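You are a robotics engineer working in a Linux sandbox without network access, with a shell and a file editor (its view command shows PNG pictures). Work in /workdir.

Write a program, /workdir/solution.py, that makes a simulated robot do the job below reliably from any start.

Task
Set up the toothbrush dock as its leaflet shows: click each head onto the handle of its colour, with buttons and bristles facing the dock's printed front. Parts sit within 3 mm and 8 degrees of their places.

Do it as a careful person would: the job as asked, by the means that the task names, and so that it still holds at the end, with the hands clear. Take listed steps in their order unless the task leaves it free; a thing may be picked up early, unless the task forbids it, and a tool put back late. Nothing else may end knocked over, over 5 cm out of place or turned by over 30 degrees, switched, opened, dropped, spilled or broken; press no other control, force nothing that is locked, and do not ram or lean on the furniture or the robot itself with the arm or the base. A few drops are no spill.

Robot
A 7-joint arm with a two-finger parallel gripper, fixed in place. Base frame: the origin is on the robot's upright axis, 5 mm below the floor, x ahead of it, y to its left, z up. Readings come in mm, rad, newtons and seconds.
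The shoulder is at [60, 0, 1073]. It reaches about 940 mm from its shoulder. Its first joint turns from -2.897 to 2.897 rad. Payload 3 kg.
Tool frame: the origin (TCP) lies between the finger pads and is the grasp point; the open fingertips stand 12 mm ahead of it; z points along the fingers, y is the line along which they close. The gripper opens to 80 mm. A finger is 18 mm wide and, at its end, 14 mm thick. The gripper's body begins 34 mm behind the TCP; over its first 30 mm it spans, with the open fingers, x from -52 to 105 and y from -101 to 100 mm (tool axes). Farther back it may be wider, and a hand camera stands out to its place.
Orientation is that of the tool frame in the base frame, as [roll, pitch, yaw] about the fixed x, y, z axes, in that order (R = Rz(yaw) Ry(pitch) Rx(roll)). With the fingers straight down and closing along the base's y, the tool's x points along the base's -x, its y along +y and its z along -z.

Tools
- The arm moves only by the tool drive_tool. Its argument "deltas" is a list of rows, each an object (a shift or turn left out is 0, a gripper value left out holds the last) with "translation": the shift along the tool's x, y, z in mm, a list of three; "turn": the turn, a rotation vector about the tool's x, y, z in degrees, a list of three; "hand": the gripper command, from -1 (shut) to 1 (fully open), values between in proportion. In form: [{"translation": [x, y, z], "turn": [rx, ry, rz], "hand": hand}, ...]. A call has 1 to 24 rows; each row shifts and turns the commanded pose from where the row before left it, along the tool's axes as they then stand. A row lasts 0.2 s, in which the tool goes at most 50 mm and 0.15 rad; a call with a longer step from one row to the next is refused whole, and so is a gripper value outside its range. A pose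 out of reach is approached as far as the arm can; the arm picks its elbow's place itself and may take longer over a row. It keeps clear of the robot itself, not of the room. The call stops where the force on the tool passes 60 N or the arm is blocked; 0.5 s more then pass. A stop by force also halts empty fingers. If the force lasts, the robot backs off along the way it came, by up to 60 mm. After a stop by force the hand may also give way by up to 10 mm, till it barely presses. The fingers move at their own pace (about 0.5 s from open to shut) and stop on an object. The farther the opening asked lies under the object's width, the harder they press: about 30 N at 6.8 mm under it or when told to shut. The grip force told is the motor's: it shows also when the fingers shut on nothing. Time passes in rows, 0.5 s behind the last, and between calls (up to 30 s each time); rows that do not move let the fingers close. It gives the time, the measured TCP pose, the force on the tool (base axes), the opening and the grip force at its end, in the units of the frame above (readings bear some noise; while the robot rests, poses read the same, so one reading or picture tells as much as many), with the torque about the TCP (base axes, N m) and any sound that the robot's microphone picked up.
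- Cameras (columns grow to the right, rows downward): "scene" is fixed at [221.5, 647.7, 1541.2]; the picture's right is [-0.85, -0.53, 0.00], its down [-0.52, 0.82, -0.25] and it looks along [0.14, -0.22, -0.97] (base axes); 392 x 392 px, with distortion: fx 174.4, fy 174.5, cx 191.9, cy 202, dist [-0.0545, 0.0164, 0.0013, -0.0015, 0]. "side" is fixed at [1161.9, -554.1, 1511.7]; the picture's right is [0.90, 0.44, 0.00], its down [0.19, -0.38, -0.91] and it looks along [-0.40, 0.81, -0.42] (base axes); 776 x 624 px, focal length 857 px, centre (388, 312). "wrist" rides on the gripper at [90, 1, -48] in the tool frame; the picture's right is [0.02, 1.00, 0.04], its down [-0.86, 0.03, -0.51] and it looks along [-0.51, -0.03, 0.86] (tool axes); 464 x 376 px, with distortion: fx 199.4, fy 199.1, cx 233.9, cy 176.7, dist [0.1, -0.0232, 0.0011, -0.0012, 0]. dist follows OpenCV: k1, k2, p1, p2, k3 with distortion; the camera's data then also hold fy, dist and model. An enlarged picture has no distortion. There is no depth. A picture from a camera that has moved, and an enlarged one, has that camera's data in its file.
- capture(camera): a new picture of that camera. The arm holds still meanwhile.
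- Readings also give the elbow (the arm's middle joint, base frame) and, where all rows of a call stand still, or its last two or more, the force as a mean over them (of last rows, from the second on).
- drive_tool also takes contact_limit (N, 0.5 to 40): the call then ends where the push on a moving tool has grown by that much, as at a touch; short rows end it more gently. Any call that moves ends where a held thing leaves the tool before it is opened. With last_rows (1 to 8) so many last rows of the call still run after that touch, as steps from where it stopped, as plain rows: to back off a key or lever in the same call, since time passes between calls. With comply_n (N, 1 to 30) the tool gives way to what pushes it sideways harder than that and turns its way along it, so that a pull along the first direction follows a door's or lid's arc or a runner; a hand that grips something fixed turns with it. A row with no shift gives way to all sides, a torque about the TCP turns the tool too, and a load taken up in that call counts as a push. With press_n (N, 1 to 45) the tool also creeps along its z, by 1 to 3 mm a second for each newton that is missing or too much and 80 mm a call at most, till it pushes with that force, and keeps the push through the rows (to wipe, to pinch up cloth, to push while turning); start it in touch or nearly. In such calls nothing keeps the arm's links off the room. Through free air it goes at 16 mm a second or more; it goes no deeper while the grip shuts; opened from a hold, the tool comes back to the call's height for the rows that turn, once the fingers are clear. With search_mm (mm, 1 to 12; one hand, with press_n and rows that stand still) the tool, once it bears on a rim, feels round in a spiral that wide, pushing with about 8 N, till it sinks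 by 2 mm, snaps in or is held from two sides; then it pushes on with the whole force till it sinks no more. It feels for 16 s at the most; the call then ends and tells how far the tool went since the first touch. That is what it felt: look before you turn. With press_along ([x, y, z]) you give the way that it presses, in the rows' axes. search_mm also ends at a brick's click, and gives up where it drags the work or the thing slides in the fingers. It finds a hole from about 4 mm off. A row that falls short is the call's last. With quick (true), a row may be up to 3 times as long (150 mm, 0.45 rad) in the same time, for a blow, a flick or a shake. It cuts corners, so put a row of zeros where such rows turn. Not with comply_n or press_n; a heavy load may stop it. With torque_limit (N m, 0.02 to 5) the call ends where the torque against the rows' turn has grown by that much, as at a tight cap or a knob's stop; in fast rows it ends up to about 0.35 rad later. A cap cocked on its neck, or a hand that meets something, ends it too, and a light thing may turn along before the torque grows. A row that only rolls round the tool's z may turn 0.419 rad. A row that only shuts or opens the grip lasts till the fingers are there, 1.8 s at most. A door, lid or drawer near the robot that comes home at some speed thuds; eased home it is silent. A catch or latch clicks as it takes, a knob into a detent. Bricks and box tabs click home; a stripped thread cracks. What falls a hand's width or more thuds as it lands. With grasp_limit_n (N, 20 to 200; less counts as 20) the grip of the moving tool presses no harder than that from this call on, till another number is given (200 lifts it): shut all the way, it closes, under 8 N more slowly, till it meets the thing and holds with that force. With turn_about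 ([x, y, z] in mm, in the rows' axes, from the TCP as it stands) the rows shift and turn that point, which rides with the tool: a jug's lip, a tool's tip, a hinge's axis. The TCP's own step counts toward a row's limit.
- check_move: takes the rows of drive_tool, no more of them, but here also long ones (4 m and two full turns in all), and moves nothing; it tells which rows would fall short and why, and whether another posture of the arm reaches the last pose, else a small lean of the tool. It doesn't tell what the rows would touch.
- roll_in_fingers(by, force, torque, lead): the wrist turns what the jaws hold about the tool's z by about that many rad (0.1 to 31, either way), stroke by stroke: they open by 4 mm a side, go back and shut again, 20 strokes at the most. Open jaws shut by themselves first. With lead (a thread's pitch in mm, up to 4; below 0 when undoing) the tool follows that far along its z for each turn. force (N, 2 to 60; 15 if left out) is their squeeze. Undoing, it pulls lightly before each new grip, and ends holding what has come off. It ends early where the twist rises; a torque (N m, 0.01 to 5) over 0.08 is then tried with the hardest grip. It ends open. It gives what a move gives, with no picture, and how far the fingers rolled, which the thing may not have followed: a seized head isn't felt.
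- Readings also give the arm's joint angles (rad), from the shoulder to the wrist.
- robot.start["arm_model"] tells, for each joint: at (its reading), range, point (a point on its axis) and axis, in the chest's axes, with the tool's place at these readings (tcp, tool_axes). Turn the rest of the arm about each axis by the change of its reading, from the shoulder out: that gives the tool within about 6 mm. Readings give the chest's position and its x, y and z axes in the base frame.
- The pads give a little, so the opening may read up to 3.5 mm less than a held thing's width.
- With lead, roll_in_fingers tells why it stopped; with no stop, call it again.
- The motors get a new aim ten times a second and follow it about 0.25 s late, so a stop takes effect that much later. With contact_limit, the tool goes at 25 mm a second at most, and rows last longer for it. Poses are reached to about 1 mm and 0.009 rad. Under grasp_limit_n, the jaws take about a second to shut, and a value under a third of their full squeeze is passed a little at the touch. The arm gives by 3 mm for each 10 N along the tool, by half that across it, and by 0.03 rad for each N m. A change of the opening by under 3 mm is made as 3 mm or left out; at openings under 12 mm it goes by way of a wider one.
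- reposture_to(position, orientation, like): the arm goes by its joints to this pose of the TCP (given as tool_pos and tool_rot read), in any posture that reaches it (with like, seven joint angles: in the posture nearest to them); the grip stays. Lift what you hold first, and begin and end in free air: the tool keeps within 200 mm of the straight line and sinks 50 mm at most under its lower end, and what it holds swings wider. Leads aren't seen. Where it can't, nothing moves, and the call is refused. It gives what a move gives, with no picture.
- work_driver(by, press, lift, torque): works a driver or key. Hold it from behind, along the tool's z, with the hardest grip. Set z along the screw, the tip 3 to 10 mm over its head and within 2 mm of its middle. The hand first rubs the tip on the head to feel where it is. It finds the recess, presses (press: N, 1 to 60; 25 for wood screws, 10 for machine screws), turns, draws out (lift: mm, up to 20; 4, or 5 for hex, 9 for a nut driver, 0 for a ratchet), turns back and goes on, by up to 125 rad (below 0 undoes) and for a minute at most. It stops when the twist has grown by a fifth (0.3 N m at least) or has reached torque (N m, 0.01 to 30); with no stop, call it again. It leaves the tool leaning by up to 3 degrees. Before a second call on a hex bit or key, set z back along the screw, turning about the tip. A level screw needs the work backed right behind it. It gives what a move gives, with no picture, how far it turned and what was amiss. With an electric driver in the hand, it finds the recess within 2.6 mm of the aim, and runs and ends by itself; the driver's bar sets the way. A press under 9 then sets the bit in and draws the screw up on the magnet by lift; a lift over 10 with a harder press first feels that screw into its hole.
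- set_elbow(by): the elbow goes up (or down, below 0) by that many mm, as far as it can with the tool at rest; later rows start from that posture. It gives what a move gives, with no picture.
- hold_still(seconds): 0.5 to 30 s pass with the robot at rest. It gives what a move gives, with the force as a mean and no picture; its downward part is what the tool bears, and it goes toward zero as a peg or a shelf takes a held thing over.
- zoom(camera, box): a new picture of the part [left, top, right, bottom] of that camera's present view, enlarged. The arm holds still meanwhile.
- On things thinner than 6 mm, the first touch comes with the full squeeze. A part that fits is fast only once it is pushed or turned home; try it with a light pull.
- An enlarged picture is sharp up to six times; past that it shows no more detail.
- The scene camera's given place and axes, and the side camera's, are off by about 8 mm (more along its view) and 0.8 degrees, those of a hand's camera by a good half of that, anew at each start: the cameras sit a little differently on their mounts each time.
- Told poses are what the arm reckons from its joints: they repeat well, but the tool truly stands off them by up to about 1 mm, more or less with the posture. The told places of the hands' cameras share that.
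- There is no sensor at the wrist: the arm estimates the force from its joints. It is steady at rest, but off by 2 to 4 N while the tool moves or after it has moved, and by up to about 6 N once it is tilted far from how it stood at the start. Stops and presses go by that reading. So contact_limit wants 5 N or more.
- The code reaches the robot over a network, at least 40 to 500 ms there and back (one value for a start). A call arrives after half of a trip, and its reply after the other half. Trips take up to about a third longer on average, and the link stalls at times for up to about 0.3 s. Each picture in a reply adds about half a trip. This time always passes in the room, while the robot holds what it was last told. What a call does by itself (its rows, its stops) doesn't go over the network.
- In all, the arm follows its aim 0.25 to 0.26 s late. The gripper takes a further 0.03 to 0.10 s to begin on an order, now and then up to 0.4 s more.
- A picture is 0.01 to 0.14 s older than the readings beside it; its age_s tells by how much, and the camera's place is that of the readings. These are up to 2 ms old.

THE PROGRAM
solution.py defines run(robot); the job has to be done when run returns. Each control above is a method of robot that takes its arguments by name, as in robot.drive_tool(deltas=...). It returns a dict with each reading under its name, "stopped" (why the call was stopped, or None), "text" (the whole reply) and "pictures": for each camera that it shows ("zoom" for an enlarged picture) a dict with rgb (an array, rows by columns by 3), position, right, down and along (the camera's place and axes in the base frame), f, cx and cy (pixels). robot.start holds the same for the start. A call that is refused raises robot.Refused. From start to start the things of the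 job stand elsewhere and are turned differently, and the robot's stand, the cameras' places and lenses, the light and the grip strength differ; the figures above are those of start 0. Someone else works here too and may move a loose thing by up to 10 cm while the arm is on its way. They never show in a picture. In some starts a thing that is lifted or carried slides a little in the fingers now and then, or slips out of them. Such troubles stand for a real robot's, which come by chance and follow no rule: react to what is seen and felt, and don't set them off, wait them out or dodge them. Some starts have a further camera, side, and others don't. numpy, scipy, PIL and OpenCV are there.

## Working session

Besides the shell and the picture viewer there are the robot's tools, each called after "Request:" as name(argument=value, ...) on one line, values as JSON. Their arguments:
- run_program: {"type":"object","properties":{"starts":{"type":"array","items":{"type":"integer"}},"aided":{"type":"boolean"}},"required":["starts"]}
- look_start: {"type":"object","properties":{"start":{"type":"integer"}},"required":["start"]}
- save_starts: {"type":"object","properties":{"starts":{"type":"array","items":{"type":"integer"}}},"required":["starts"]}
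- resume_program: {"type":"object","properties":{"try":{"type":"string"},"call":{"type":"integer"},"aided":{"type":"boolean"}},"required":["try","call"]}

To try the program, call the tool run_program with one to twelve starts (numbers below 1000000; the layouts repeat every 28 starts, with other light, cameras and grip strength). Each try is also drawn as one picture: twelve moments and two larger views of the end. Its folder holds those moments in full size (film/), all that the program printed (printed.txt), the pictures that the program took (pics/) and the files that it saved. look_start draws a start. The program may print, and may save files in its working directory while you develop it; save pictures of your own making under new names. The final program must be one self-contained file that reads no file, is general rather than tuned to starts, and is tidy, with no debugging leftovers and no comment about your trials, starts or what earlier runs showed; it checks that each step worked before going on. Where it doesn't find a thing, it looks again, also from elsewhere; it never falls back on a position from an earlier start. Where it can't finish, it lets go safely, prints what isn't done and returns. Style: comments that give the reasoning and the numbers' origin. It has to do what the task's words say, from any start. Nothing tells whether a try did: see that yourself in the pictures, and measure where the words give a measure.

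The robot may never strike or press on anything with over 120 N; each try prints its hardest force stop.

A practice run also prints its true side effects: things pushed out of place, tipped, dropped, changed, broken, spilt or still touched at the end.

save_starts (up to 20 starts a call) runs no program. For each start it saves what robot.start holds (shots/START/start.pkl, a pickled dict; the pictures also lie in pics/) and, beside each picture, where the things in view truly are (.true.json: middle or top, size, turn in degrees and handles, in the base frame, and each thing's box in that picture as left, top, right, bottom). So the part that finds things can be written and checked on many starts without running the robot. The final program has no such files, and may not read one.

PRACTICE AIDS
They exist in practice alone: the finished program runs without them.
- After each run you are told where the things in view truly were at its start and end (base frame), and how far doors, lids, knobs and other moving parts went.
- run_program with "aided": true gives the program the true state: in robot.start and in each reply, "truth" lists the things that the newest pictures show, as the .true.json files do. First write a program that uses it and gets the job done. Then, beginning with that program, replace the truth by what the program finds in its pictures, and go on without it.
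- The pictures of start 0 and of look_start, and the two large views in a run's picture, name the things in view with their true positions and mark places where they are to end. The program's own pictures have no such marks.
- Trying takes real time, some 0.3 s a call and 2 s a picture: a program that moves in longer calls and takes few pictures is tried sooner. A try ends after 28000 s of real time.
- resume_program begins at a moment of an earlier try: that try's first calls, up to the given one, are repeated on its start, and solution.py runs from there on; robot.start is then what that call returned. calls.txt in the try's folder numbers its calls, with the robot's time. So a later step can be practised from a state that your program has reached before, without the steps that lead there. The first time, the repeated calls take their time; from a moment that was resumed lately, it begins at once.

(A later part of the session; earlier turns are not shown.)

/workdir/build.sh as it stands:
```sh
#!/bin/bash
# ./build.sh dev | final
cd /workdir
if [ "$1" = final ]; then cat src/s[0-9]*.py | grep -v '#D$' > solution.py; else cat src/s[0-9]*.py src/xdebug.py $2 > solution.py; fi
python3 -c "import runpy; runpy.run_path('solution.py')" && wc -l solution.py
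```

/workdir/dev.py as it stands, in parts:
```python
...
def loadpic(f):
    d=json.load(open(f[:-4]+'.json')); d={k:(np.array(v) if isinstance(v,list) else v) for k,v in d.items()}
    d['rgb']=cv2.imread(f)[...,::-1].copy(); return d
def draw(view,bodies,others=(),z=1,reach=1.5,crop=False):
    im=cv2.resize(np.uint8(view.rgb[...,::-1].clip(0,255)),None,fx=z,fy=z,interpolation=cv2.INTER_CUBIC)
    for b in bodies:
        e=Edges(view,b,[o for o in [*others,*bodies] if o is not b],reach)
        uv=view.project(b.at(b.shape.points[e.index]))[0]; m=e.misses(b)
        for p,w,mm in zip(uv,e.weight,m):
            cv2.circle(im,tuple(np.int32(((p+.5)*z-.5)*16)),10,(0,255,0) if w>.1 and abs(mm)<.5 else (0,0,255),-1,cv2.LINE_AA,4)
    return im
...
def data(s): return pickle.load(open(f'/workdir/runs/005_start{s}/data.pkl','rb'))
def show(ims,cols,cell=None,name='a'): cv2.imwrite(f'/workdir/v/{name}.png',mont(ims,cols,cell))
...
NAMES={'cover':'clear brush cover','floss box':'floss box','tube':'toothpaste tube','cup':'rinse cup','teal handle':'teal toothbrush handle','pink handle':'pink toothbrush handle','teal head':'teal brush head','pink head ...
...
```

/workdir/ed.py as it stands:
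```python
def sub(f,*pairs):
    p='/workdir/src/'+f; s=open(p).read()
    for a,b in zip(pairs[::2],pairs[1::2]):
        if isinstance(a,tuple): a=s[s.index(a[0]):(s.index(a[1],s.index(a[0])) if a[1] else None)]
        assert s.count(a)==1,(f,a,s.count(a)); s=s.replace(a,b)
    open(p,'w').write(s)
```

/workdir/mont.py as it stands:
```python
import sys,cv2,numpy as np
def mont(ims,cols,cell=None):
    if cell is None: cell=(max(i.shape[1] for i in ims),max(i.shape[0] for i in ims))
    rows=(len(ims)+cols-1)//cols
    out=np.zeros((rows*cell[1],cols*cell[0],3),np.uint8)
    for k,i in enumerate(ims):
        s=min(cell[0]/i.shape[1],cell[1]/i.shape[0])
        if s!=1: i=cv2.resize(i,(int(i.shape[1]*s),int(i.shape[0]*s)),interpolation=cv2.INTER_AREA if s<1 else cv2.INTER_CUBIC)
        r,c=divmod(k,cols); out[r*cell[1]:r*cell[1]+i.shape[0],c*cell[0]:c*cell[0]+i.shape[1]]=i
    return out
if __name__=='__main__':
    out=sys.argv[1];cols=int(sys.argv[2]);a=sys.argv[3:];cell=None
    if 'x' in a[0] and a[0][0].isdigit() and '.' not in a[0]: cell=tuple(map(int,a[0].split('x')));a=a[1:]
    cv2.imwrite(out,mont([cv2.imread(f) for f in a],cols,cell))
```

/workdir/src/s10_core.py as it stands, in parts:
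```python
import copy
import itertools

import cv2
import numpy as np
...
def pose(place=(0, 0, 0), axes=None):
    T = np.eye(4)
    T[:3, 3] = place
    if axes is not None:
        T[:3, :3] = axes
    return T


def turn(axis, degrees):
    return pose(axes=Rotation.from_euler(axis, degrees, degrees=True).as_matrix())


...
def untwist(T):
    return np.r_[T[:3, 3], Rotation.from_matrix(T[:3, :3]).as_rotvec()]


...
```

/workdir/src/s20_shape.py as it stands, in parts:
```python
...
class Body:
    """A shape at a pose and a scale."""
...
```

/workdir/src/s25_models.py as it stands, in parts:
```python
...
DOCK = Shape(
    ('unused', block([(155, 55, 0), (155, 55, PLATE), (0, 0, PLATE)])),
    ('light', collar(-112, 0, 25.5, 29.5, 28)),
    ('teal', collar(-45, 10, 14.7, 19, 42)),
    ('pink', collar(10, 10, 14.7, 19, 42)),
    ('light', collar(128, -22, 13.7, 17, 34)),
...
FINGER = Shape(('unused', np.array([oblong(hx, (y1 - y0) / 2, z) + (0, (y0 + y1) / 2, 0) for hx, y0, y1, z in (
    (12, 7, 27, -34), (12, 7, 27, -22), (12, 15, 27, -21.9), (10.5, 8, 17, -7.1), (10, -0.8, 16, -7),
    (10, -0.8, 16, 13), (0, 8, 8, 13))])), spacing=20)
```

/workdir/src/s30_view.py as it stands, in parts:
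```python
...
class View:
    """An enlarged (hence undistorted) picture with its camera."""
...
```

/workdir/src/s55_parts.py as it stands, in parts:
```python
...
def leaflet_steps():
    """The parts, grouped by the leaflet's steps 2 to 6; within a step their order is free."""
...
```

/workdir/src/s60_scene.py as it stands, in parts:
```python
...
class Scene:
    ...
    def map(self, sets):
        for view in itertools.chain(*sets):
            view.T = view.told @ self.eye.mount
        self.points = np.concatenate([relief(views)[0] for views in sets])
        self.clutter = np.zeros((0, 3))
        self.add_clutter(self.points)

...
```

```bash
cd /workdir && cat src/s60_scene.py src/s70_job.py
```

```text
# ----------------------------------------------------------------------------
# The scene: what stands where
# ----------------------------------------------------------------------------

SEEN = 0.55    # least agreement of a thing that is there; chance edges give up to about 0.4


class Scene:
    def __init__(self, arm, parts):
        self.arm, self.eye, self.parts = arm, Eye(arm), parts
        self.dock, self.clutter = None, np.zeros((0, 3))

    def bodies(self, *but):
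        return [body for body in (self.dock, *self.parts) if body.T is not None and body not in but]

    def room(self, *but):
        return Room(self.arm, self.dock.T[2, 3], self.bodies(*but), self.clutter)

    def place(self, spot, yaw=0):
        return self.dock.T @ standing(np.multiply(spot, self.dock.scale), yaw)

    def face(self, place, side, slant, distance):
        """Turns the camera on a place, from `side` degrees off the dock's front, if it can."""
        room = self.room()
        T = self.eye.stance(place, heading(self.dock.T[:3, 1]) + side, slant, distance, room)
        return T is not None and self.arm.drive(room.route(self.arm.aim, T, self.arm.opening))

    def circle(self, place, radius, stances):
        return [self.eye.round_about(place, radius) for stance in stances if self.face(place, *stance)]

    def sidesteps(self, place):
        """Views for a relief, from high over the counter's front."""
        views = self.circle(place, 290, [(0, 35, 380)])
        middle = self.arm.aim
        for step in ((50, 0, 20), (0, 45, 0), (-40, 0, -15), (0, -60, 0)):
            if views and self.arm.move(middle @ pose(step)):
                views.append(self.eye.round_about(place, 290))
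        return views if len(views) > 3 else []

    def add_clutter(self, points):
        """Keeps the points that stand high and belong to no known body, each as a column."""
        floor = self.dock.T[2, 3] + 32    # the hand's body never comes lower
        points = thinned(points[points[:, 2] > floor], 5)
        points = points[apart(points, self.bodies(), 22)]
        points = points[cKDTree(points).query_ball_point(points, 22, return_length=True) >= 18]    # not strays
        columns = (points[:, None] - np.outer(np.arange(0, 400, 8), UP)).reshape(-1, 3)
        self.clutter = thinned(np.r_[self.clutter, columns[columns[:, 2] > floor]], 8)

    def spot_dock(self):
        """Sweeps the hand camera round, beginning where the fixed camera is aimed."""
        arm, fixed = self.arm, self.arm.robot.start['pictures']['scene']
        first = arm.bearing(np.add(fixed['position'], np.multiply(fixed['along'], 700)))
        arm.move(shifted(arm.aim, UP * max(arm.shoulder[2] + 110 - arm.aim[2, 3], 0)))
        for tilt, swing in itertools.product((10, 25), (0, -25, 25, -50, 50, -80, 80)):
            if arm.move(standing(arm.shoulder, first + swing) @ hand_pose((400 + 3 * tilt, 0, 110), 0, tilt)):
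                score, self.dock = find_dock(self.eye.view())
                if score > SEEN:
                    return
        raise Trouble('the dock was not found')

    def measure(self):
        """Finds the dock and what stands round it, and calibrates the camera on the way."""
        self.spot_dock()
        sets = [views for views in (self.sidesteps(self.dock.at((x, 0, 110))) for x in (-130, 130)) if views]
        far = [view for views in sets for view in views[::2]]
        self.eye.mount, self.dock = calibrate(far, self.dock)
        self.map(sets)
        near = self.circle(self.dock.at((-15, 0, 30)), 160,
                           [(0, 50, 280), (-70, 30, 230), (0, 20, 200), (80, 30, 230), (170, 30, 230)])
        self.eye.mount, self.dock = calibrate(far[::2] + near, self.dock)
        note('cal', deg(self.eye.mount), self.dock.T[:3, 3], self.dock.scale, len(near))  #D
        for part in self.parts:
            part.scale = self.dock.scale
        return self.map(sets)

    def map(self, sets):
        for view in itertools.chain(*sets):
            view.T = view.told @ self.eye.mount
        self.points = np.concatenate([relief(views)[0] for views in sets])
        self.clutter = np.zeros((0, 3))
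        self.add_clutter(self.points)

    def seek(self, places):
        """Looks round these places, in turn, until no part is missing."""
        for place in places:
            # Tall before short, so that a handle is not taken for the head of its colour.
            missing = sorted((part for part in self.parts if part.T is None),
                             key=lambda part: (not part.paint, -part.shape.high[2]))
            views = self.sidesteps(place) if missing else []
            if not views:
                continue
            cloud = relief(views)
            self.points = np.r_[self.points, cloud[0]]
            found = self.identify(missing, cloud, views[::2])
            if found:
                middle, radius = cv2.minEnclosingCircle(np.float32([part.middle()[:2] for part in found]))
                views = views[:1] + self.circle(np.r_[middle, self.dock.T[2, 3] + 55], radius + 75,
                                                [(-60, 35, 280), (20, 35, 280), (100, 35, 280), (180, 25, 280)])
                self.identify(missing, cloud, views)

    def identify(self, parts, cloud, views):
        for part in parts:
            part.T = None
            score, found = find_standing(part, cloud, views, self.bodies(), self.dock)
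            part.T = found.T if score > SEEN + 0.05 else None
            note('found', part.name, len(views), score, found and err(found))  #D
        self.clutter = np.zeros((0, 3))
        self.add_clutter(self.points)
        return [part for part in parts if part.T is not None]

    def off_seat(self, part, dock):
        """By how many mm and degrees a part is off its place on this dock."""
        T = inverse(dock.T @ pose(np.multiply(part.seat, dock.scale))) @ part.T
        middle = (0, 0, part.shape.high[2] / 2)
        turned = abs(wrap(heading(T[:3, 0]), part.period)) if part.period >= 180 else 0
        return norm(carry(T, middle) - middle), max(turned, lean(T))

    def inspect(self, parts):
        """Measures these parts afresh from the dock's front. Gives those that sit well."""
        corners = np.concatenate([part.corners() for part in parts])
        corners = np.r_[corners, self.dock.at([(-65, -45, PLATE), (100, 40, PLATE)])]
        middle = (corners.min(0) + corners.max(0)) / 2
        views = [self.eye.view(corners) for side in (-45, 10) if self.face(middle, side, 45, 260)]
        if not views:
            raise Trouble('the dock could not be looked at')
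        dock = fit(self.dock, views, self.bodies(self.dock), (2, 2, 2, 0, 0, 0.005, 0), (3, 1.5, 0.8))
        good = []
        for part in parts:
            others = self.bodies(part)
            found = fit(part, views, others, (2, 2, 4, 0.03, 0.03, 0.1, 0), (5, 3, 1.5, 0.8))
            score = likeness(found, views, others)
            if part.period == 360:
                other_score, other = spun(found, views, others, (1, 1, 1, 0.01, 0.01, 0.2, 0), 3)
                score, found = (other_score, other) if other_score > score + 0.05 else (score, found)
            off, turned = self.off_seat(found, dock)
            note('inspect', part.name, len(views), score, off, turned, err(found))  #D
            part.T = found.T if score > SEEN - 0.1 else None
            if part.T is not None and off < 2.2 and turned < 5:    # of the 3 mm and 8 degrees allowed
                good.append(part)
        return good


# ----------------------------------------------------------------------------
# The job
# ----------------------------------------------------------------------------

class Job:
    def __init__(self, robot):
        self.steps = leaflet_steps()
        self.parts = sum(self.steps, [])
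        self.arm = Arm(robot)
        self.scene = Scene(self.arm, self.parts)
        self.eye = self.scene.eye
        self.seated = set()
        self.held = self.grip = None

    def do(self):
        scene = self.scene
        scene.measure()
        scene.seek(scene.dock.at([(x, y, 85) for y in (60, 250) for x in (-390, -620, -150, 150, 400)]))
        for step in self.steps:
            for _ in range(12):
                todo = [part for part in step if part not in self.seated]
                if todo:
                    self.advance(todo)
                    continue
                self.seated -= set(step) - set(scene.inspect(step))
                if self.seated.issuperset(step):
                    break

    def plan(self, part):
        scene, room = self.scene, self.scene.room(part)
        goals = [scene.place(part.seat, yaw) for yaw in range(0, 360, part.period)]
        rests = [scene.place(spot, yaw) for spot in part.rests for yaw in range(0, part.period, 15)
                 if apart(scene.dock.at([spot]), scene.bodies(part, scene.dock), part.shape.high[0] + 8)[0]]
        rests += [T @ turn('z', 180) for T in rests if part.period == 180]
        taking = [(0, self.grip)] if self.held else room.options(part.grips, [part.T])
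        move = room.plan(part, taking, goals, rests)
        note('plan', part.name, len(taking), move[0], move[1] and gripinfo(move[1]), move[1] and scene.dock.own(move[2][:3, 3]))  #D
        return move

    def advance(self, todo):
        """Makes one move with the first of these parts that can be moved."""
        for part in todo:
            _, grip, place = self.plan(part)
            if grip:
                self.take(part, grip)
                return self.put(part, place)
        raise Trouble(f'there is no free way to take the {todo[0].name}')

    def take(self, part, grip):
        arm, others = self.arm, self.scene.bodies(part)
        arm.jaws(grip.opening)
        arm.follow(self.scene.room().route(arm.aim, shifted(part.T @ grip.T, UP * HOVER), grip.opening))
        views = []
        for _ in range(2):    # from above, then with the fingers beside it: it may have been moved
            views.append(self.eye.view(part.corners(), 8))
            found = fit(part, views, others, (3, 3, 2, 0, 0, 0.1, 0), (5, 3, 1.5, 0.7))
            note(' see', deg(inverse(part.T) @ found.T), agreement(found, views[-1:], others), err(found))  #D
            if agreement(found, views[-1:], others) < SEEN - 0.1:
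                part.T = None
                raise Trouble(f'the {part.name} is no longer where it stood')
            part.T = found.T
            arm.ease(part.T @ grip.T, 2, contact_limit=12)
        arm.jaws(0, grasp_limit_n=part.squeeze)
        note(' shut', arm.width, grip.width, arm.reply['finger_force'])  #D
        if not -5.5 < arm.width - grip.width < 3:    # the pads give by up to 3.5 mm
            raise Trouble(f'the fingers did not close on the {part.name}')
        # Flat faces turn square to the pads as they close.
        T = inverse(part.T) @ arm.T
        self.held, self.grip = part, Grip(pose(T[:3, 3], grip.T[:3, :3]), grip.width, grip.opening)
        arm.go(shifted(arm.aim, UP * HOVER), step=8, contact_limit=25)

    def in_hand(self, part, also=()):
        """Measures how the part sits in the fingers. Gives the view, which also shows these points."""
        arm, others = self.arm, self.scene.bodies(part)
        part.T = arm.T @ inverse(self.grip.T)
        view = self.eye.view([*part.corners(), *also], 8)
        found = fit(part, [view], others, (1, 1, 0.7, 0.02, 0.08, 0.02, 0), (3, 2, 1, 0.6), arm.T)
        note(' held', deg(inverse(part.T) @ found.T), agreement(found, [view], others), err(found), arm.width, arm.reply['finger_force'])  #D
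        if agreement(found, [view], others) < SEEN - 0.1:
            raise Trouble(f'the {part.name} is not seen in the fingers')
        part.T, self.grip.T = found.T, inverse(found.T) @ arm.T
        return view

    def sighted(self, part, place):
        """The place as it is seen beside the held part, so that the camera's errors cancel."""
        scene = self.scene
        views = [self.in_hand(part, part.moved(place).corners()), self.eye.round_about(place[:3, 3], 130)]
        if part.base and self.is_seat(part, place):
            handle = fit(part.base, views, scene.bodies(part.base), (1.5, 1.5, 0.4, 0.02, 0.02, 0, 0), (3, 2, 1, 0.6))
            note(' handle', deg(inverse(part.base.T) @ handle.T), agreement(handle, views, scene.bodies(part.base)))  #D
            return pose(handle.at((0, 0, handle.shape.high[2])) - UP * part.depth * part.scale, place[:3, :3])
        dock = fit(scene.dock, views, scene.bodies(scene.dock), (2, 2, 0.4, 0, 0, 0.003, 0), (3, 1.5, 0.7))
        note(' dock', deg(inverse(scene.dock.T) @ dock.T), agreement(dock, views, scene.bodies(scene.dock)))  #D
        return dock.T @ inverse(scene.dock.T) @ place

    def is_seat(self, part, place):
        return norm(self.scene.dock.own(place[:3, 3]) - part.seat) < 1

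    def put(self, part, place):
        arm, scene = self.arm, self.scene
        seat = self.is_seat(part, place)
        depth = part.depth * part.scale * seat
        load = carry(inverse(self.grip.T), part.shape.cloud * part.scale)
        load = [(piece.min(0), piece.max(0)) for piece in np.array_split(load[np.argsort(part.shape.cloud[:, 2])], 4)]
        arm.follow(scene.room(part).route(arm.aim, shifted(place @ self.grip.T, UP * (part.rise if seat else HOVER)),
                                          self.grip.width, load))
        self.in_hand(part)
        for attempt in range(12):
            arm.go(shifted(place @ self.grip.T, UP * (depth + 6)), step=10, contact_limit=12)
            goal = self.sighted(part, place)
            # After two misses the aim goes round in a widening spiral.
            goal = shifted(goal, turn('z', 137.5 * attempt)[:3, 0] * 0.8 * max(attempt - 1, 0) ** 0.5)
            if self.push_home(part, goal @ self.grip.T, depth):
                break
        else:
            raise Trouble(f'the {part.name} does not go into its place')
        part.T = place
        self.let_go()
        if max(scene.off_seat(part, scene.dock)) < 1:
            self.seated.add(part)

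    def push_home(self, part, T, depth):
        """Lowers the hand to T, from just over the seat's rim. Tells whether it got there."""
        arm = self.arm
        arm.ease(shifted(T, UP * (depth + 2)))
        unloaded = arm.force[2]
        for height in np.arange(depth - 3, -40, -3.0):
            arm.drive([shifted(T, UP * height)] * 3)
            left, force = arm.T[2, 3] - T[2, 3], arm.force[2] - unloaded
            home = left < 2
            note('   push', height, left, force, (arm.T - T)[:2, 3], heard(arm))  #D
            # On the rim, more force would only do harm; a click is pressed home firmly.
            enough = part.push / 2 if home and depth else 9 if left > depth - 2 else part.push
            if force > enough and left - height > 2 or arm.reply['stopped']:
                break
        arm.go(shifted(T, UP * (left if home else depth + 4)), step=4)
        return home

    def let_go(self):
        self.arm.jaws(self.grip.opening)
        self.held = None
        self.arm.go(shifted(self.arm.aim, UP * HOVER), step=10, contact_limit=15)


def run(robot):
    job = Job(robot)
    DEBUG['job'] = job  #D
    job.do()
```

```bash
cd /workdir && cat src/xdebug.py ed.py dev.py lay.py
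```

```text
# ---- dev only
import pickle,time,traceback
np.set_printoptions(precision=2,suppress=True,linewidth=200)
DEBUG={'truth':[],'t':0,'n':0,'pics':[]}
def note(*a):
    f=lambda x: f'{x:.2f}' if isinstance(x,(float,np.floating)) else '['+' '.join(f'{y:.1f}' for y in x)+']' if isinstance(x,np.ndarray) and x.ndim==1 else str(x)
    with open('log.txt','a') as o: print(DEBUG['n'],*map(f,a),file=o)
def deg(T): return untwist(T)*[1,1,1,57.3,57.3,57.3]
NAMES={'cover':'clear brush cover','floss box':'floss box','toothpaste tube':'toothpaste tube','cup':'rinse cup','teal handle':'teal toothbrush handle','pink handle':'pink toothbrush handle','teal head':'teal brush head','pink head':'pink brush head'}
def err(p):
    c=[t for t in DEBUG['truth'] if t['name']==NAMES.get(p.name,'yellow brush head')]
    if not c: return p.T[:3,3]
    t=min(c,key=lambda t:norm(t['centre']-p.middle())); return 'err %.1f %.1f %.1f yaw %.0f tilt %.0f/%s'%(*(p.middle()-t['centre']),wrap(heading(p.T[:3,0])-t.get('yaw',0),p.period),lean(p.T),t.get('tilt'))
def gripinfo(g): return np.r_[wrap(heading(g.T[:3,1])-90),np.degrees(np.arctan2(-g.T[2,0],-g.T[2,2])),carry(g.T,[0,0,3])]
def heard(arm): return ''
KEYS=set()
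class Spy:
    def __init__(s,r): s.r=r; s.start=r.start; s.Refused=r.Refused
    def __getattr__(s,k):
        def f(**a):
            r=getattr(s.r,k)(**a); DEBUG['n']+=1
            if r.get('pictures') and 'truth' in r: DEBUG['truth']=r['truth']
            if k=='zoom': DEBUG['pics'].append((DEBUG['n'],DEBUG['job'].arm.T,DEBUG['job'].arm.width,[p.T for p in DEBUG['job'].parts],r.get('truth')))
            odd=[l for l in r['text'].split('\n') if k=='drive_tool' and l.split(':')[0] not in('t','tool_pos','tool_rot','force','moment','width','finger_force','joint angles','elbow','chest position','chest axes','mean force',"joints allow a turn about the tool's z of")]
            if r['stopped'] or odd: note('!!',r['stopped'],odd)
            return r
        return f
_run=run
def run(robot):
    t0=time.time()
    try: _run(Spy(robot))
    except Exception: note(traceback.format_exc()); print('EXC',traceback.format_exc()[-300:])
    j=DEBUG['job']; note('end',time.time()-t0,time.process_time(),len(DEBUG['pics']))
    d=j.scene.dock
    pickle.dump(dict(pics=DEBUG['pics'],mount=j.eye.mount,dock=d and (d.T,d.scale),clutter=j.scene.clutter,start=robot.start),open('data.pkl','wb'))
def sub(f,*pairs):
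    p='/workdir/src/'+f; s=open(p).read()
    for a,b in zip(pairs[::2],pairs[1::2]):
        if isinstance(a,tuple): a=s[s.index(a[0]):(s.index(a[1],s.index(a[0])) if a[1] else None)]
        assert s.count(a)==1,(f,a,s.count(a)); s=s.replace(a,b)
    open(p,'w').write(s)
import glob,json,pickle,os,sys,time
from mont import mont
for _f in sorted(glob.glob('/workdir/src/s[0-9]*.py')): exec(compile(open(_f).read(),_f,'exec'))
np.set_printoptions(precision=2,suppress=True,linewidth=170)
def loadpic(f):
    d=json.load(open(f[:-4]+'.json')); d={k:(np.array(v) if isinstance(v,list) else v) for k,v in d.items()}
    d['rgb']=cv2.imread(f)[...,::-1].copy(); return d
def draw(view,bodies,others=(),z=1,reach=1.5,crop=False):
    im=cv2.resize(np.uint8(view.rgb[...,::-1].clip(0,255)),None,fx=z,fy=z,interpolation=cv2.INTER_CUBIC)
    for b in bodies:
        e=Edges(view,b,[o for o in [*others,*bodies] if o is not b],reach)
        uv=view.project(b.at(b.shape.points[e.index]))[0]; m=e.misses(b)
        for p,w,mm in zip(uv,e.weight,m):
            cv2.circle(im,tuple(np.int32(((p+.5)*z-.5)*16)),10,(0,255,0) if w>.1 and abs(mm)<.5 else (0,0,255),-1,cv2.LINE_AA,4)
    return im
SS=[0,1,2,3,4,6,7,8,9,10,12,13]
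def data(s): return pickle.load(open(f'/workdir/runs/005_start{s}/data.pkl','rb'))
def show(ims,cols,cell=None,name='a'): cv2.imwrite(f'/workdir/v/{name}.png',mont(ims,cols,cell))
def shape_of(name):
    w=name.split()
    if 'head' in w and 'brush' in w: return SH.setdefault(name,head_shape(w[0]))
    if 'handle' in w and 'toothbrush' in w: return SH.setdefault(name,handle_shape(w[0]))
    return {'clear brush cover':COVER,'floss box':FLOSS,'toothpaste tube':TUBE,'rinse cup':CUP}.get(name)
SH={}
def true_parts(truth,s):
    return [(t['name'],Body(shape_of(t['name']),standing([*t['centre'][:2],t['foot_top_z'][0]],t['yaw']),s)) for t in truth if shape_of(t['name'])]
S7=[28,29,31,39,41]
def data7(s): return pickle.load(open(f'/workdir/runs/007_start{s}/data.pkl','rb'))
def true_dock(truth):
    dk=[t for t in truth if t['name']=='toothbrush dock'][0]
    return Body(DOCK,standing([*dk['centre'][:2],dk['foot_top_z'][0]],dk['yaw']),dk['size'][0]/310)
def views_of(d,tags,m=np.eye(4)):
    return [View(v['pic'],m,[Body(FINGER, v['T'] @ turn('z', side) @ pose((0, v['width'] / 2, 0))) for side in (0, 180)]) for v in d['views'] if v['tag'] in tags]
def topmap(P,dock):
    q=carry(inverse(dock.T),P); q=q[np.argsort(q[:,2])]; im=np.full((330,760,3),255,np.uint8)
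    uv=np.int32(q[:,:2]*[.65,-.65]+[480,230]); ok=(uv>=0).all(1)&(uv<[760,330]).all(1)&(q[:,2]>-10)
    col=cv2.applyColorMap(np.uint8(q[:,2].clip(0,300)/300*255)[:,None],cv2.COLORMAP_TURBO)[:,0]; col[q[:,2]<30]=215
    im[uv[ok,1],uv[ok,0]]=col[ok]; return im
NAMES={'cover':'clear brush cover','floss box':'floss box','tube':'toothpaste tube','cup':'rinse cup','teal handle':'teal toothbrush handle','pink handle':'pink toothbrush handle','teal head':'teal brush head','pink head':'pink brush head'}
def miss_of(p,T,truth):
    c=[standing([*t['centre'][:2],t['foot_top_z'][0]],t['yaw'])@pose((0,1.2*('head' in p.name),0)) for t in truth if t['name']==NAMES.get(p.name,'yellow brush head')]
    if not c: return None
    t=min(c,key=lambda t:norm(t[:3,3]-T[:3,3])); return np.r_[T[:3,3]-t[:3,3],wrap(heading(T[:3,0])-heading(t[:3,0]),p.period)]
import json,pickle,glob,numpy as np
def things(s):
    T={}
    for f in glob.glob(f'shots/{s}/pics/*.true.json'):
        for t in json.load(open(f))['things']:
            T[(t['name'],tuple(t.get('centre',t.get('top',[0]))))]=t
    return [T[k] for k in sorted(T)]
if __name__=='__main__':
  import cv2
  from mont import mont
  ims=[]
  for s in range(14):
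    T=things(s)
    d=pickle.load(open(f'shots/{s}/start.pkl','rb'))
    from scipy.spatial.transform import Rotation as Ro
    R=Ro.from_euler('xyz',d['tool_rot']).as_matrix(); w=d['pictures']['wrist']
    dk=[t for t in T if t['name']=='toothbrush dock'][0]
    rr=lambda t:int(np.hypot(t['centre'][0]-60,t['centre'][1]))
    print(s,d['tool_pos'],'cam',np.round(R.T@(w['position']-d['tool_pos'])),np.round(R.T@w['along'],2),w['f'],'dock',dk['centre'],dk['size'],dk['yaw'],'r',rr(dk),[rr(t) for t in T if 'handle' in t['name']],[t['name'] for t in T if t.get('tilt')], list(d['pictures']))
    im=np.full((420,480,3),255,np.uint8)
    for t in T:
        if 'size' not in t: continue
        c=(np.array(t['centre'][:2])-dk['centre'][:2])*0.6*[1,-1]+[350,330]
        b=cv2.boxPoints((tuple(c),(t['size'][0]*.6,t['size'][1]*.6),-t.get('yaw',0)))
        col={'yellow':(0,200,220),'pink':(180,100,255),'teal':(150,150,0),'floss':(0,120,255),'rinse':(255,0,0),'toothpaste':(0,150,0)}.get(t['name'].split()[0],(90,90,90))
        cv2.polylines(im,[np.int32(b*16)],True,col,1,cv2.LINE_AA,4)
    c=(np.array([60,0])-dk['centre'][:2])*0.6*[1,-1]+[350,330]
    cv2.line(im,(350,330),tuple(np.int32(c)),(200,200,200))
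    cv2.putText(im,str(s),(5,20),0,0.7,(0,0,0)); im[:,-1]=0;im[-1]=0
    ims.append(im)
  cv2.imwrite('v/a.png',mont(ims,4))
  print([t for t in things(2) if 'size' not in t or 'head' not in t['name']][-6:])
```

```bash
cd /workdir && python3 - <<'E'
from ed import sub
sub('s10_core.py','import copy\n','import copy\nimport dataclasses\nimport functools\n')
E
./build.sh dev
```

```text
1268 solution.py
```

Request:
run_program(starts=[0,2], aided=true)

```text
start 0: the program ran to its end; ended at 464 s after 241 calls; force stops 0; side effects: none; picture: runs/010_start0/film.png
truly, at the start (base frame, mm): toothbrush dock middle [547.0, 575.0, 848.0], turned -23.0 degrees; teal toothbrush handle middle [220.0, 792.0, 900.0], turned 99.0 degrees; pink toothbrush handle middle [167.0, 825.0, 900.0], turned -94.0 degrees; yellow brush head middle [121.0, 747.0, 862.0], turned 176.0 degrees; yellow brush head middle [138.0, 694.0, 862.0], turned 27.0 degrees; clear brush cover middle [287.0, 740.0, 870.0], turned 31.0 degrees; floss box middle [259.0, 645.0, 851.0], turned -146.0 degrees; toothpaste tube middle [304.0, 630.0, 885.0], turned -149.0 degrees; rinse cup middle [356.0, 718.0, 865.0], turned -54.0 degrees; teal brush head middle [193.0, 669.0, 862.0], turned -119.0 degrees; pink brush head middle [189.0, 705.0, 862.0], turned -80.0 degrees
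truly, at the end (base frame, mm): toothbrush dock middle [547.0, 575.0, 848.0], turned -23.0 degrees; teal toothbrush handle middle [220.0, 792.0, 900.0], turned 99.0 degrees; pink toothbrush handle middle [167.0, 825.0, 900.0], turned -94.0 degrees; yellow brush head middle [614.0, 571.0, 886.0], turned -25.0 degrees; yellow brush head middle [636.0, 561.0, 886.0], turned -22.0 degrees; clear brush cover middle [287.0, 740.0, 870.0], turned 31.0 degrees; floss box middle [259.0, 645.0, 851.0], turned -146.0 degrees; toothpaste tube middle [304.0, 630.0, 885.0], turned -149.0 degrees; rinse cup middle [356.0, 718.0, 865.0], turned -54.0 degrees; teal brush head middle [193.0, 669.0, 862.0], turned -119.0 degrees; pink brush head middle [189.0, 705.0, 862.0], turned -80.0 degrees; printer power key middle [646.0, 678.0, 869.0], slid to -0.0 (shut 0.0, open 2.0); next name key middle [680.0, 678.0, 869.0], slid to -0.0 (shut 0.0, open 2.0); print key middle [714.0, 677.0, 869.0], slid to -0.0 (shut 0.0, open 2.0); label printer middle [699.0, 733.0, 847.0], turned -1.0 degrees; tumbler middle [497.0, 785.0, 875.0], turned -45.0 degrees
truly, parts that move: printer power key slides from 0 (shut) to 2 (open) mm: -0 at the start, -0 to -0 on the way, -0 at the end; next name key slides from 0 (shut) to 2 (open) mm: -0 at the start, -0 to -0 on the way, -0 at the end; print key slides from 0 (shut) to 2 (open) mm: -0 at the start, -0 to -0 on the way, -0 at the end; left drawer slides from 0 (shut) to 340 (open) mm: 53.8 at the start, 53.8 to 53.8 on the way, 53.8 at the end; scale tare button slides from 0 (shut) to 2 (open) mm: -0 at the start, -0 to -0 on the way, -0 at the end; soap dispenser pump slides from 0 (shut) to 13 (open) mm: -0 at the start, -0 to -0 on the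 way, -0 at the end; tape cover turns from 0 (shut) to 115 (open) degrees: -0 at the start, -0 to -0 on the way, -0 at the end; thermometer key slides from 0 (shut) to 1 (open) mm: -0 at the start, -0 to -0 on the way, -0 at the end
EXC xpr>
    costs = ((grip.cost + self.risk(T @ grip.T, grip.opening, rise), grip) for T in places for grip in grips)
                                    ~~^~~~~~~~
ValueError: matmul: Input operand 0 does not have enough dimensions (has 0, gufunc core with signature (n?,k),(k,m?)->(n?,m?) requires 1)

start 2: the program ran to its end; ended at 257 s after 136 calls; force stops 0; side effects: dock spare is still touched; picture: runs/010_start2/film.png
truly, at the start (base frame, mm): toothbrush dock middle [641.0, 296.0, 848.0], turned -38.0 degrees; teal toothbrush handle middle [457.0, 607.0, 900.0], turned -103.0 degrees; pink toothbrush handle middle [422.0, 657.0, 900.0], turned -121.0 degrees; yellow brush head middle [362.0, 590.0, 862.0], turned 148.0 degrees; yellow brush head middle [345.0, 547.0, 862.0], turned -5.0 degrees; clear brush cover middle [482.0, 531.0, 870.0], turned 21.0 degrees; floss box middle [455.0, 465.0, 851.0], turned 174.0 degrees; toothpaste tube middle [464.0, 426.0, 884.0], turned -33.0 degrees; rinse cup middle [525.0, 484.0, 865.0], turned -16.0 degrees; teal brush head middle [401.0, 536.0, 862.0], turned -75.0 degrees; pink brush head middle [417.0, 507.0, 862.0], turned -129.0 degrees; toothbrush tray middle [440.0, 544.0, 836.0], turned -56.0 degrees; scale tare button middle [549.0, 633.0, 845.0], slid to -0.0 (shut 0.0, open 2.0)
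truly, at the end (base frame, mm): toothbrush dock middle [641.0, 296.0, 848.0], turned -38.0 degrees; teal toothbrush handle middle [457.0, 607.0, 900.0], turned -103.0 degrees; pink toothbrush handle middle [422.0, 657.0, 900.0], turned -121.0 degrees; yellow brush head middle [606.0, 281.0, 924.0], turned 6.0 degrees; yellow brush head middle [722.0, 260.0, 886.0], turned -38.0 degrees; clear brush cover middle [482.0, 531.0, 870.0], turned 21.0 degrees; floss box middle [455.0, 465.0, 851.0], turned 174.0 degrees; toothpaste tube middle [465.0, 426.0, 884.0], turned -33.0 degrees; rinse cup middle [525.0, 484.0, 865.0], turned -16.0 degrees; teal brush head middle [401.0, 536.0, 862.0], turned -75.0 degrees; pink brush head middle [417.0, 507.0, 862.0], turned -129.0 degrees; left drawer middle [567.0, 369.0, 680.0], slid to 57.7 (shut 0.0, open 340.0); print key middle [836.0, 464.0, 870.0], slid to -0.0 (shut 0.0, open 2.0); tumbler middle [651.0, 567.0, 869.0], turned -13.0 degrees; next name key middle [847.0, 496.0, 870.0], slid to -0.0 (shut 0.0, open 2.0); toothbrush tray middle [441.0, 544.0, 836.0], turned -56.0 degrees
truly, parts that move: scale tare button slides from 0 (shut) to 2 (open) mm: -0 at the start, -0 to -0 on the way, -0 at the end; left drawer slides from 0 (shut) to 340 (open) mm: 57.7 at the start, 57.7 to 57.7 on the way, 57.7 at the end; print key slides from 0 (shut) to 2 (open) mm: -0 at the start, -0 to -0 on the way, -0 at the end; next name key slides from 0 (shut) to 2 (open) mm: -0 at the start, -0 to -0 on the way, -0 at the end; printer power key slides from 0 (shut) to 2 (open) mm: -0 at the start, -0 to -0 on the way, -0 at the end; soap dispenser pump slides from 0 (shut) to 13 (open) mm: -0 at the start, -0 to -0 on the way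, -0 at the end; thermometer key slides from 0 (shut) to 2 (open) mm: -0 at the start, -0 to -0 on the way, -0 at the end
EXC ce)
           ~~~~~~~~^^^^^^^^^^^^^
  File "solution.py", line 1190, in put
    self.in_hand(part)
    ~~~~~~~~~~~~^^^^^^
  File "solution.py", line 1163, in in_hand
    raise Trouble(f'the {part.name} is not seen in the fingers')
<run_path>.Trouble: the left yellow head is not seen in the fingers
```

```bash
cd /workdir && cut -c1-200 runs/010_start0/log.txt | grep -v '^  File\|^    \|^Trace' | head -120
```

```text
34 cal [0.8 1.0 5.4 0.3 0.3 -0.2] [547.0 575.9 825.6] 0.99 5
45 found teal handle 3 0.95 err 0.3 1.8 0.3 yaw 143 tilt 0/0
45 found pink handle 3 1.16 err 0.2 0.3 0.9 yaw 1 tilt 0/0
45 found toothpaste tube 3 0.46 err -7.6 -2.4 -0.5 yaw -6 tilt 0/0
45 found cup 3 0.80 err 0.6 0.3 -1.1 yaw 20 tilt 0/0
45 found right yellow head 3 1.37 err -0.3 -0.2 0.5 yaw 8 tilt 0/0
45 found left yellow head 3 1.24 err -0.4 1.2 -0.1 yaw -2 tilt 0/0
45 found teal head 3 1.36 err -0.4 0.8 0.5 yaw -4 tilt 0/0
45 found pink head 3 1.20 err -0.4 -0.4 1.1 yaw -7 tilt 0/0
45 found floss box 3 0.94 err 0.4 -0.3 0.4 yaw -0 tilt 0/0
45 found cover 3 0.58 err 211.9 306.0 0.8 yaw 16 tilt 0/0
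53 found teal handle 5 1.23 err 0.6 1.1 0.9 yaw -3 tilt 0/0
53 found pink handle 5 1.17 err 0.1 0.3 1.0 yaw 1 tilt 0/0
53 found toothpaste tube 5 0.40 err -7.8 -4.3 -0.7 yaw -0 tilt 0/0
53 found cup 5 0.77 err -0.0 1.1 -0.9 yaw -21 tilt 0/0
53 found right yellow head 5 1.46 err -0.4 0.3 -0.3 yaw 3 tilt 0/0
53 found left yellow head 5 1.41 err -0.3 1.2 -0.3 yaw 4 tilt 0/0
53 found teal head 5 1.48 err -0.5 0.9 -0.4 yaw -0 tilt 0/0
53 found pink head 5 1.36 err -0.0 0.6 -0.5 yaw 0 tilt 0/0
53 found floss box 5 0.96 err 0.5 0.2 -0.4 yaw 0 tilt 0/0
53 found cover 5 0.54 err -19.9 404.0 0.4 yaw 18 tilt 0/0
61 !! None ['out of reach, approached as far as the arm can: row 2 (row 2: the arm is stretched; short by 6.0 mm and 0.0 rad)']
63 found toothpaste tube 2 0.31 err -123.1 324.2 -0.2 yaw -46 tilt 0/0
63 found cover 2 0.58 err -25.0 402.9 -0.1 yaw -33 tilt 0/0
74 found toothpaste tube 3 0.86 err -0.7 0.0 -1.0 yaw -0 tilt 0/0
74 found cover 3 0.56 err -6.9 403.5 0.0 yaw 29 tilt 0/0
82 found toothpaste tube 5 0.86 err 0.2 0.2 -0.3 yaw 1 tilt 0/0
82 found cover 5 0.59 err 470.9 322.0 -0.4 yaw -64 tilt 0/0
90 !! None ['out of reach, approached as far as the arm can: row 2 (row 2: the arm is stretched; short by 7.0 mm and 0.0 rad)']
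91 !! None ['out of reach, approached as far as the arm can: row 1 (row 1: the arm is stretched; short by 11.0 mm and 0.0 rad)']
98 !! None ['out of reach, approached as far as the arm can: row 3 (row 3: the arm is stretched; short by 14.0 mm and 0.0 rad)']
99 !! None ['out of reach, approached as far as the arm can: row 1 (row 1: the arm is stretched; short by 16.0 mm and 0.0 rad)']
105 !! None ['out of reach, approached as far as the arm can: row 3 (row 3: the arm is stretched; short by 5.0 mm and 0.0 rad)']
106 !! None ['out of reach, approached as far as the arm can: row 1 (row 1: the arm is stretched; short by 18.0 mm and 0.0 rad)']
115 !! None ['out of reach, approached as far as the arm can: row 2 (row 2: the arm is stretched; short by 21.0 mm and 0.0 rad)']
117 found cover 2 0.58 err -24.5 403.4 -0.2 yaw -33 tilt 0/0
125 !! None ['out of reach, approached as far as the arm can: row 2 (row 2: the arm is stretched; short by 8.0 mm and 0.0 rad)']
127 found cover 2 0.55 err 595.2 229.8 -0.2 yaw 2 tilt 0/0
134 !! None ['out of reach, approached as far as the arm can: row 2 (row 2: the arm is stretched; short by 12.0 mm and 0.0 rad)']
135 !! None ['out of reach, approached as far as the arm can: row 1 (row 1: the arm is stretched; short by 11.0 mm and 0.0 rad)']
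142 !! None ['out of reach, approached as far as the arm can: row 3 (row 3: the arm is stretched; short by 15.0 mm and 0.0 rad)']
143 !! None ['out of reach, approached as far as the arm can: row 1 (row 1: the arm is stretched; short by 16.0 mm and 0.0 rad)']
143 plan right yellow head 70 3.25 [-180.0 -20.0 0.0 -2.9 58.4] [88.0 24.0 28.0]
148  see [0.1 -0.0 0.7 0.0 0.0 -3.1] 0.91 err -0.4 0.3 0.4 yaw -0 tilt 0/0
151  see [0.0 -0.1 0.0 0.0 0.0 -1.9] 0.93 err -0.3 0.2 0.4 yaw -2 tilt 0/0
154  shut 12.00 12.67 30.20
158  held [0.0 -1.5 -0.0 -1.1 -0.0 0.0] 0.90 err -0.2 -0.1 0.7 yaw -1 tilt 1/2 12.00 30.30
160  held [-0.3 -0.1 0.2 -0.2 0.0 0.0] 0.90 err -0.5 1.0 -0.3 yaw -1 tilt 0/0 12.00 30.40
161  dock [0.0 -0.0 -0.2 -0.0 0.0 0.0] 0.94
166    push 14.81 14.59 -0.20 [0.1 -0.0] 
167    push 11.81 11.69 -0.69 [0.2 -0.0] 
168    push 8.81 8.49 -1.26 [-0.0 0.2] 
169    push 5.81 6.19 -1.65 [-0.0 0.1] 
170    push 2.81 3.19 -1.28 [0.1 0.4] 
171    push -0.19 0.39 -0.64 [-0.0 0.3] 
172    push -3.19 0.29 5.00 [-0.2 0.4] 
173    push -6.19 0.29 7.99 [-0.2 0.3] 
174    push -9.19 0.29 12.45 [-0.2 0.4] 
175    push -12.19 0.29 16.74 [-0.2 0.2] 
178 plan left yellow head 44 8.67 [0.0 -20.0 0.0 -2.9 58.4] [-20.0 -33.0 20.0]
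182  see [-0.0 0.2 0.5 0.0 0.0 -1.6] 0.91 err -0.2 1.0 0.3 yaw 2 tilt 0/0
185  see [0.0 0.1 -0.3 0.0 0.0 -0.5] 0.92 err -0.2 0.9 -0.0 yaw 2 tilt 0/0
188  shut 12.00 12.67 29.80
192  held [0.9 -2.7 -0.0 -1.8 -0.9 -0.0] 0.85 err 0.2 0.3 -0.2 yaw 1 tilt 2/3 12.00 29.80
194  held [-0.2 -0.3 0.1 -0.8 0.2 -0.0] 0.83 err -0.0 0.3 -1.3 yaw 1 tilt 1/1 12.00 30.20
195  dock [-0.3 -0.1 -0.1 -0.0 0.0 0.0] 0.93
200    push -3.00 -0.63 4.47 [0.1 0.2] 
201    push -6.00 -0.73 8.82 [0.3 0.4] 
202    push -9.00 -0.73 14.26 [0.5 0.6] 
205 plan left yellow head 76 3.88 [0.0 10.0 0.0 -2.9 58.4] [64.0 24.0 28.0]
208  see [-0.5 -0.0 0.2 0.0 -0.0 1.0] 0.92 err 0.2 -0.1 0.5 yaw 2 tilt 0/0
211  see [-0.1 0.1 0.1 0.0 -0.0 0.5] 0.95 err 0.1 -0.2 0.6 yaw 2 tilt 0/0
214  shut 12.00 12.67 30.00
218  held [-0.2 -0.3 -0.2 -0.6 0.0 0.0] 0.87 err 0.1 -0.2 0.9 yaw 2 tilt 0/0 12.00 30.40
220  held [0.1 -0.1 0.2 -0.1 -0.0 0.0] 0.94 err 0.2 0.3 0.7 yaw 2 tilt 0/0 12.00 29.80
221  dock [0.3 -0.3 -0.2 -0.0 0.0 0.0] 0.88
226    push 14.81 15.52 0.87 [0.6 -0.1] 
227    push 11.81 12.42 0.81 [0.5 -0.0] 
228    push 8.81 9.12 0.76 [0.6 -0.1] 
229    push 5.81 5.82 -0.17 [0.3 -0.3] 
230    push 2.81 2.72 -0.87 [0.4 -0.4] 
231    push -0.19 0.52 0.67 [0.3 -0.0] 
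232    push -3.19 0.52 5.66 [0.3 -0.0] 
233    push -6.19 0.42 10.29 [0.3 0.1] 
234    push -9.19 0.42 14.87 [0.3 0.1] 
241 inspect right yellow head 2 1.21 1.08 0.70 err 0.9 1.5 -0.7 yaw -1 tilt 0/0
241 inspect left yellow head 2 1.22 0.42 0.30 err 0.5 0.8 -0.3 yaw 2 tilt 0/0
241 Traceback (most recent call last):
ValueError: matmul: Input operand 0 does not have enough dimensions (has 0, gufunc core with signature (n?,k),(k,m?)->(n?,m?) requires 1)

241 end 395.58 40.06 78
```

```bash
cd /workdir && cut -c1-200 runs/010_start2/log.txt | grep -v '^  File\|^    \|^Trace\|!! None' | head -120
```

```text
33 cal [1.1 1.3 11.0 0.0 0.1 -0.1] [640.7 296.9 826.5] 0.97 5
44 found teal handle 3 1.23 err -0.2 0.5 0.4 yaw 5 tilt 0/0
44 found pink handle 3 1.13 err 0.5 0.6 0.1 yaw 3 tilt 0/0
44 found toothpaste tube 3 0.85 err 0.2 -0.2 1.3 yaw 0 tilt 0/0
44 found cup 3 0.87 err -0.2 0.5 -0.7 yaw -8 tilt 0/0
44 found right yellow head 3 1.36 err -0.4 0.3 0.4 yaw 8 tilt 0/0
44 found left yellow head 3 1.34 err 0.4 0.5 -0.3 yaw 0 tilt 0/0
44 found teal head 3 1.29 err -0.3 1.1 -0.0 yaw 8 tilt 0/0
44 found pink head 3 1.41 err -0.1 0.5 0.1 yaw -4 tilt 0/0
44 found floss box 3 0.90 err -0.5 -0.0 0.5 yaw 1 tilt 0/0
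44 found cover 3 0.67 err 88.1 417.0 -0.8 yaw -73 tilt 0/0
52 found teal handle 5 1.22 err -0.3 0.4 0.4 yaw 1 tilt 0/0
52 found pink handle 5 1.23 err 0.3 0.2 0.5 yaw 1 tilt 0/0
52 found toothpaste tube 5 0.65 err 0.4 -0.8 0.1 yaw -12 tilt 0/0
52 found cup 5 0.67 err -0.4 0.7 -0.9 yaw 2 tilt 0/0
52 found right yellow head 5 1.39 err 0.1 1.2 -0.2 yaw 3 tilt 0/0
52 found left yellow head 5 1.32 err 0.7 0.6 -0.2 yaw 7 tilt 0/0
52 found teal head 5 1.24 err 0.1 1.1 -0.1 yaw 4 tilt 0/0
52 found pink head 5 1.14 err -0.3 0.9 0.2 yaw 1 tilt 0/0
52 found floss box 5 0.70 err -0.6 -0.1 0.4 yaw 1 tilt 0/0
52 found cover 5 0.57 err 91.2 422.7 -0.9 yaw -72 tilt 0/0
63 found cover 3 0.61 err 84.3 433.5 1.1 yaw 70 tilt 0/0
69 found cover 3 0.59 err 376.7 193.4 0.8 yaw -66 tilt 0/0
80 found cover 3 0.88 err -0.4 0.5 -0.8 yaw 0 tilt 0/0
88 found cover 5 0.69 err 275.2 287.6 -0.1 yaw -49 tilt 0/0
88 plan right yellow head 52 3.10 [0.0 0.0 0.0 -2.8 57.4] [88.0 24.0 28.0]
93  see [0.5 -0.2 0.7 0.0 0.0 0.7] 0.92 err 0.6 0.9 0.6 yaw 3 tilt 0/0
96  see [0.1 -0.1 -0.0 0.0 0.0 0.3] 0.93 err 0.7 0.9 0.6 yaw 4 tilt 0/0
99  shut 11.40 12.46 56.10
103  held [1.4 -1.6 -0.2 -1.1 -1.4 -0.0] 0.59 err 0.9 -0.2 -0.6 yaw -0 tilt 2/4 11.40 55.90
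105  held [-0.7 -1.4 0.2 -1.2 0.8 0.1] 0.86 err 0.0 -0.1 0.7 yaw -0 tilt 1/3 11.40 56.50
106  dock [0.6 0.1 -0.3 0.0 -0.0 -0.0] 0.95
111    push 14.52 14.45 0.41 [0.2 0.1] 
112    push 11.52 11.25 0.07 [0.3 0.1] 
113    push 8.52 8.65 -0.10 [0.4 -0.2] 
114    push 5.52 5.05 -0.26 [0.3 0.0] 
115    push 2.52 2.65 -0.29 [-0.0 0.2] 
116    push -0.48 0.05 1.41 [-0.1 0.0] 
117    push -3.48 0.05 5.75 [-0.0 0.0] 
118    push -6.48 0.05 10.97 [0.1 0.1] 
119    push -9.48 0.05 16.31 [0.2 0.2] 
122 plan left yellow head 22 9.76 [0.0 -30.0 0.0 -2.8 57.4] [-20.0 -33.0 20.0]
126  see [0.2 0.7 0.0 0.0 0.0 -2.9] 0.92 err 0.2 0.0 -0.2 yaw 4 tilt 0/0
129  see [-0.0 -0.0 0.3 0.0 0.0 -2.2] 0.92 err 0.3 0.0 0.1 yaw 2 tilt 0/0
132  shut 11.40 12.46 56.10
136  held [1.3 -0.6 0.1 -0.2 -0.9 0.0] 0.43 err 0.9 1.2 -0.7 yaw 1 tilt 1/4 11.40 56.20
136 Traceback (most recent call last):
<run_path>.Trouble: the left yellow head is not seen in the fingers

136 end 241.40 37.00 49
```

```bash
cd /workdir && ls runs/010_start2/pics | head -8; ls runs/010_start2/pics | tail -3; tail -3 runs/010_start2/calls.txt | cut -c1-200; cat >> dev.py <<'E'
def note(*a):
    f=lambda x: f'{x:.2f}' if isinstance(x,(float,np.floating)) else '['+' '.join(f'{y:.1f}' for y in x)+']' if isinstance(x,np.ndarray) and x.ndim==1 else str(x)
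    print(*map(f,a))
def deg(T): return untwist(T)*[1,1,1,57.3,57.3,57.3]
class Run:
    """offline replay of a dev run's pictures"""
    def __init__(s,name):
        s.dir=glob.glob(f'/workdir/runs/{name}')[0]; s.d=d=pickle.load(open(s.dir+'/data.pkl','rb'))
        s.files=sorted(glob.glob(s.dir+'/pics/*zoom*.png')); s.meta={p[0]:(f,*p[1:]) for f,p in zip(s.files,d['pics'])}
        s.dock=Body(DOCK,*d['dock']); s.ns=list(s.meta)
    def view(s,n):
        f,T,w,_,_=s.meta[n]
        return View(loadpic(f),s.d['mount'],[Body(FINGER, T @ turn('z', side) @ pose((0, w / 2, 0))) for side in (0, 180)])
    def views(s,a,b): return [s.view(n) for n in s.ns if a<=n<=b]
    def T(s,n): return s.meta[n][1]
    def truth(s,n): return s.meta[n][4]
    def parts(s,n):
        ps=sum(leaflet_steps(),[])
        for p,T in zip(ps,s.meta[n][3]): p.T=T; p.scale=s.dock.scale
        return {p.name:p for p in ps}
NAMES['toothpaste tube']='toothpaste tube'
E
python3 - <<'E'
exec(open('dev.py').read())
r=Run('010_start2'); print(len(r.files),r.ns)
ims=[]
for n in (93,96,103,105,129,136):
    P=r.parts(n); p=P['right yellow head' if n<110 else 'left yellow head']
    ims.append(draw(r.view(n),[p]))
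show(ims,3)
E
```

```text
000_scene.json
000_scene.png
000_side.json
000_side.png
000_wrist.json
000_wrist.png
003_zoom.json
003_zoom.png
154_zoom.png
162_zoom.json
162_zoom.png
134 251.4 s drive_tool
135 256.8 s drive_tool
136 256.9 s zoom
49 [3, 5, 7, 9, 11, 13, 15, 17, 19, 21, 23, 25, 27, 29, 31, 33, 36, 38, 40, 42, 44, 46, 48, 50, 52, 55, 57, 59, 61, 63, 66, 69, 72, 74, 76, 78, 80, 82, 84, 86, 88, 93, 96, 103, 105, 106, 126, 129, 136]
```

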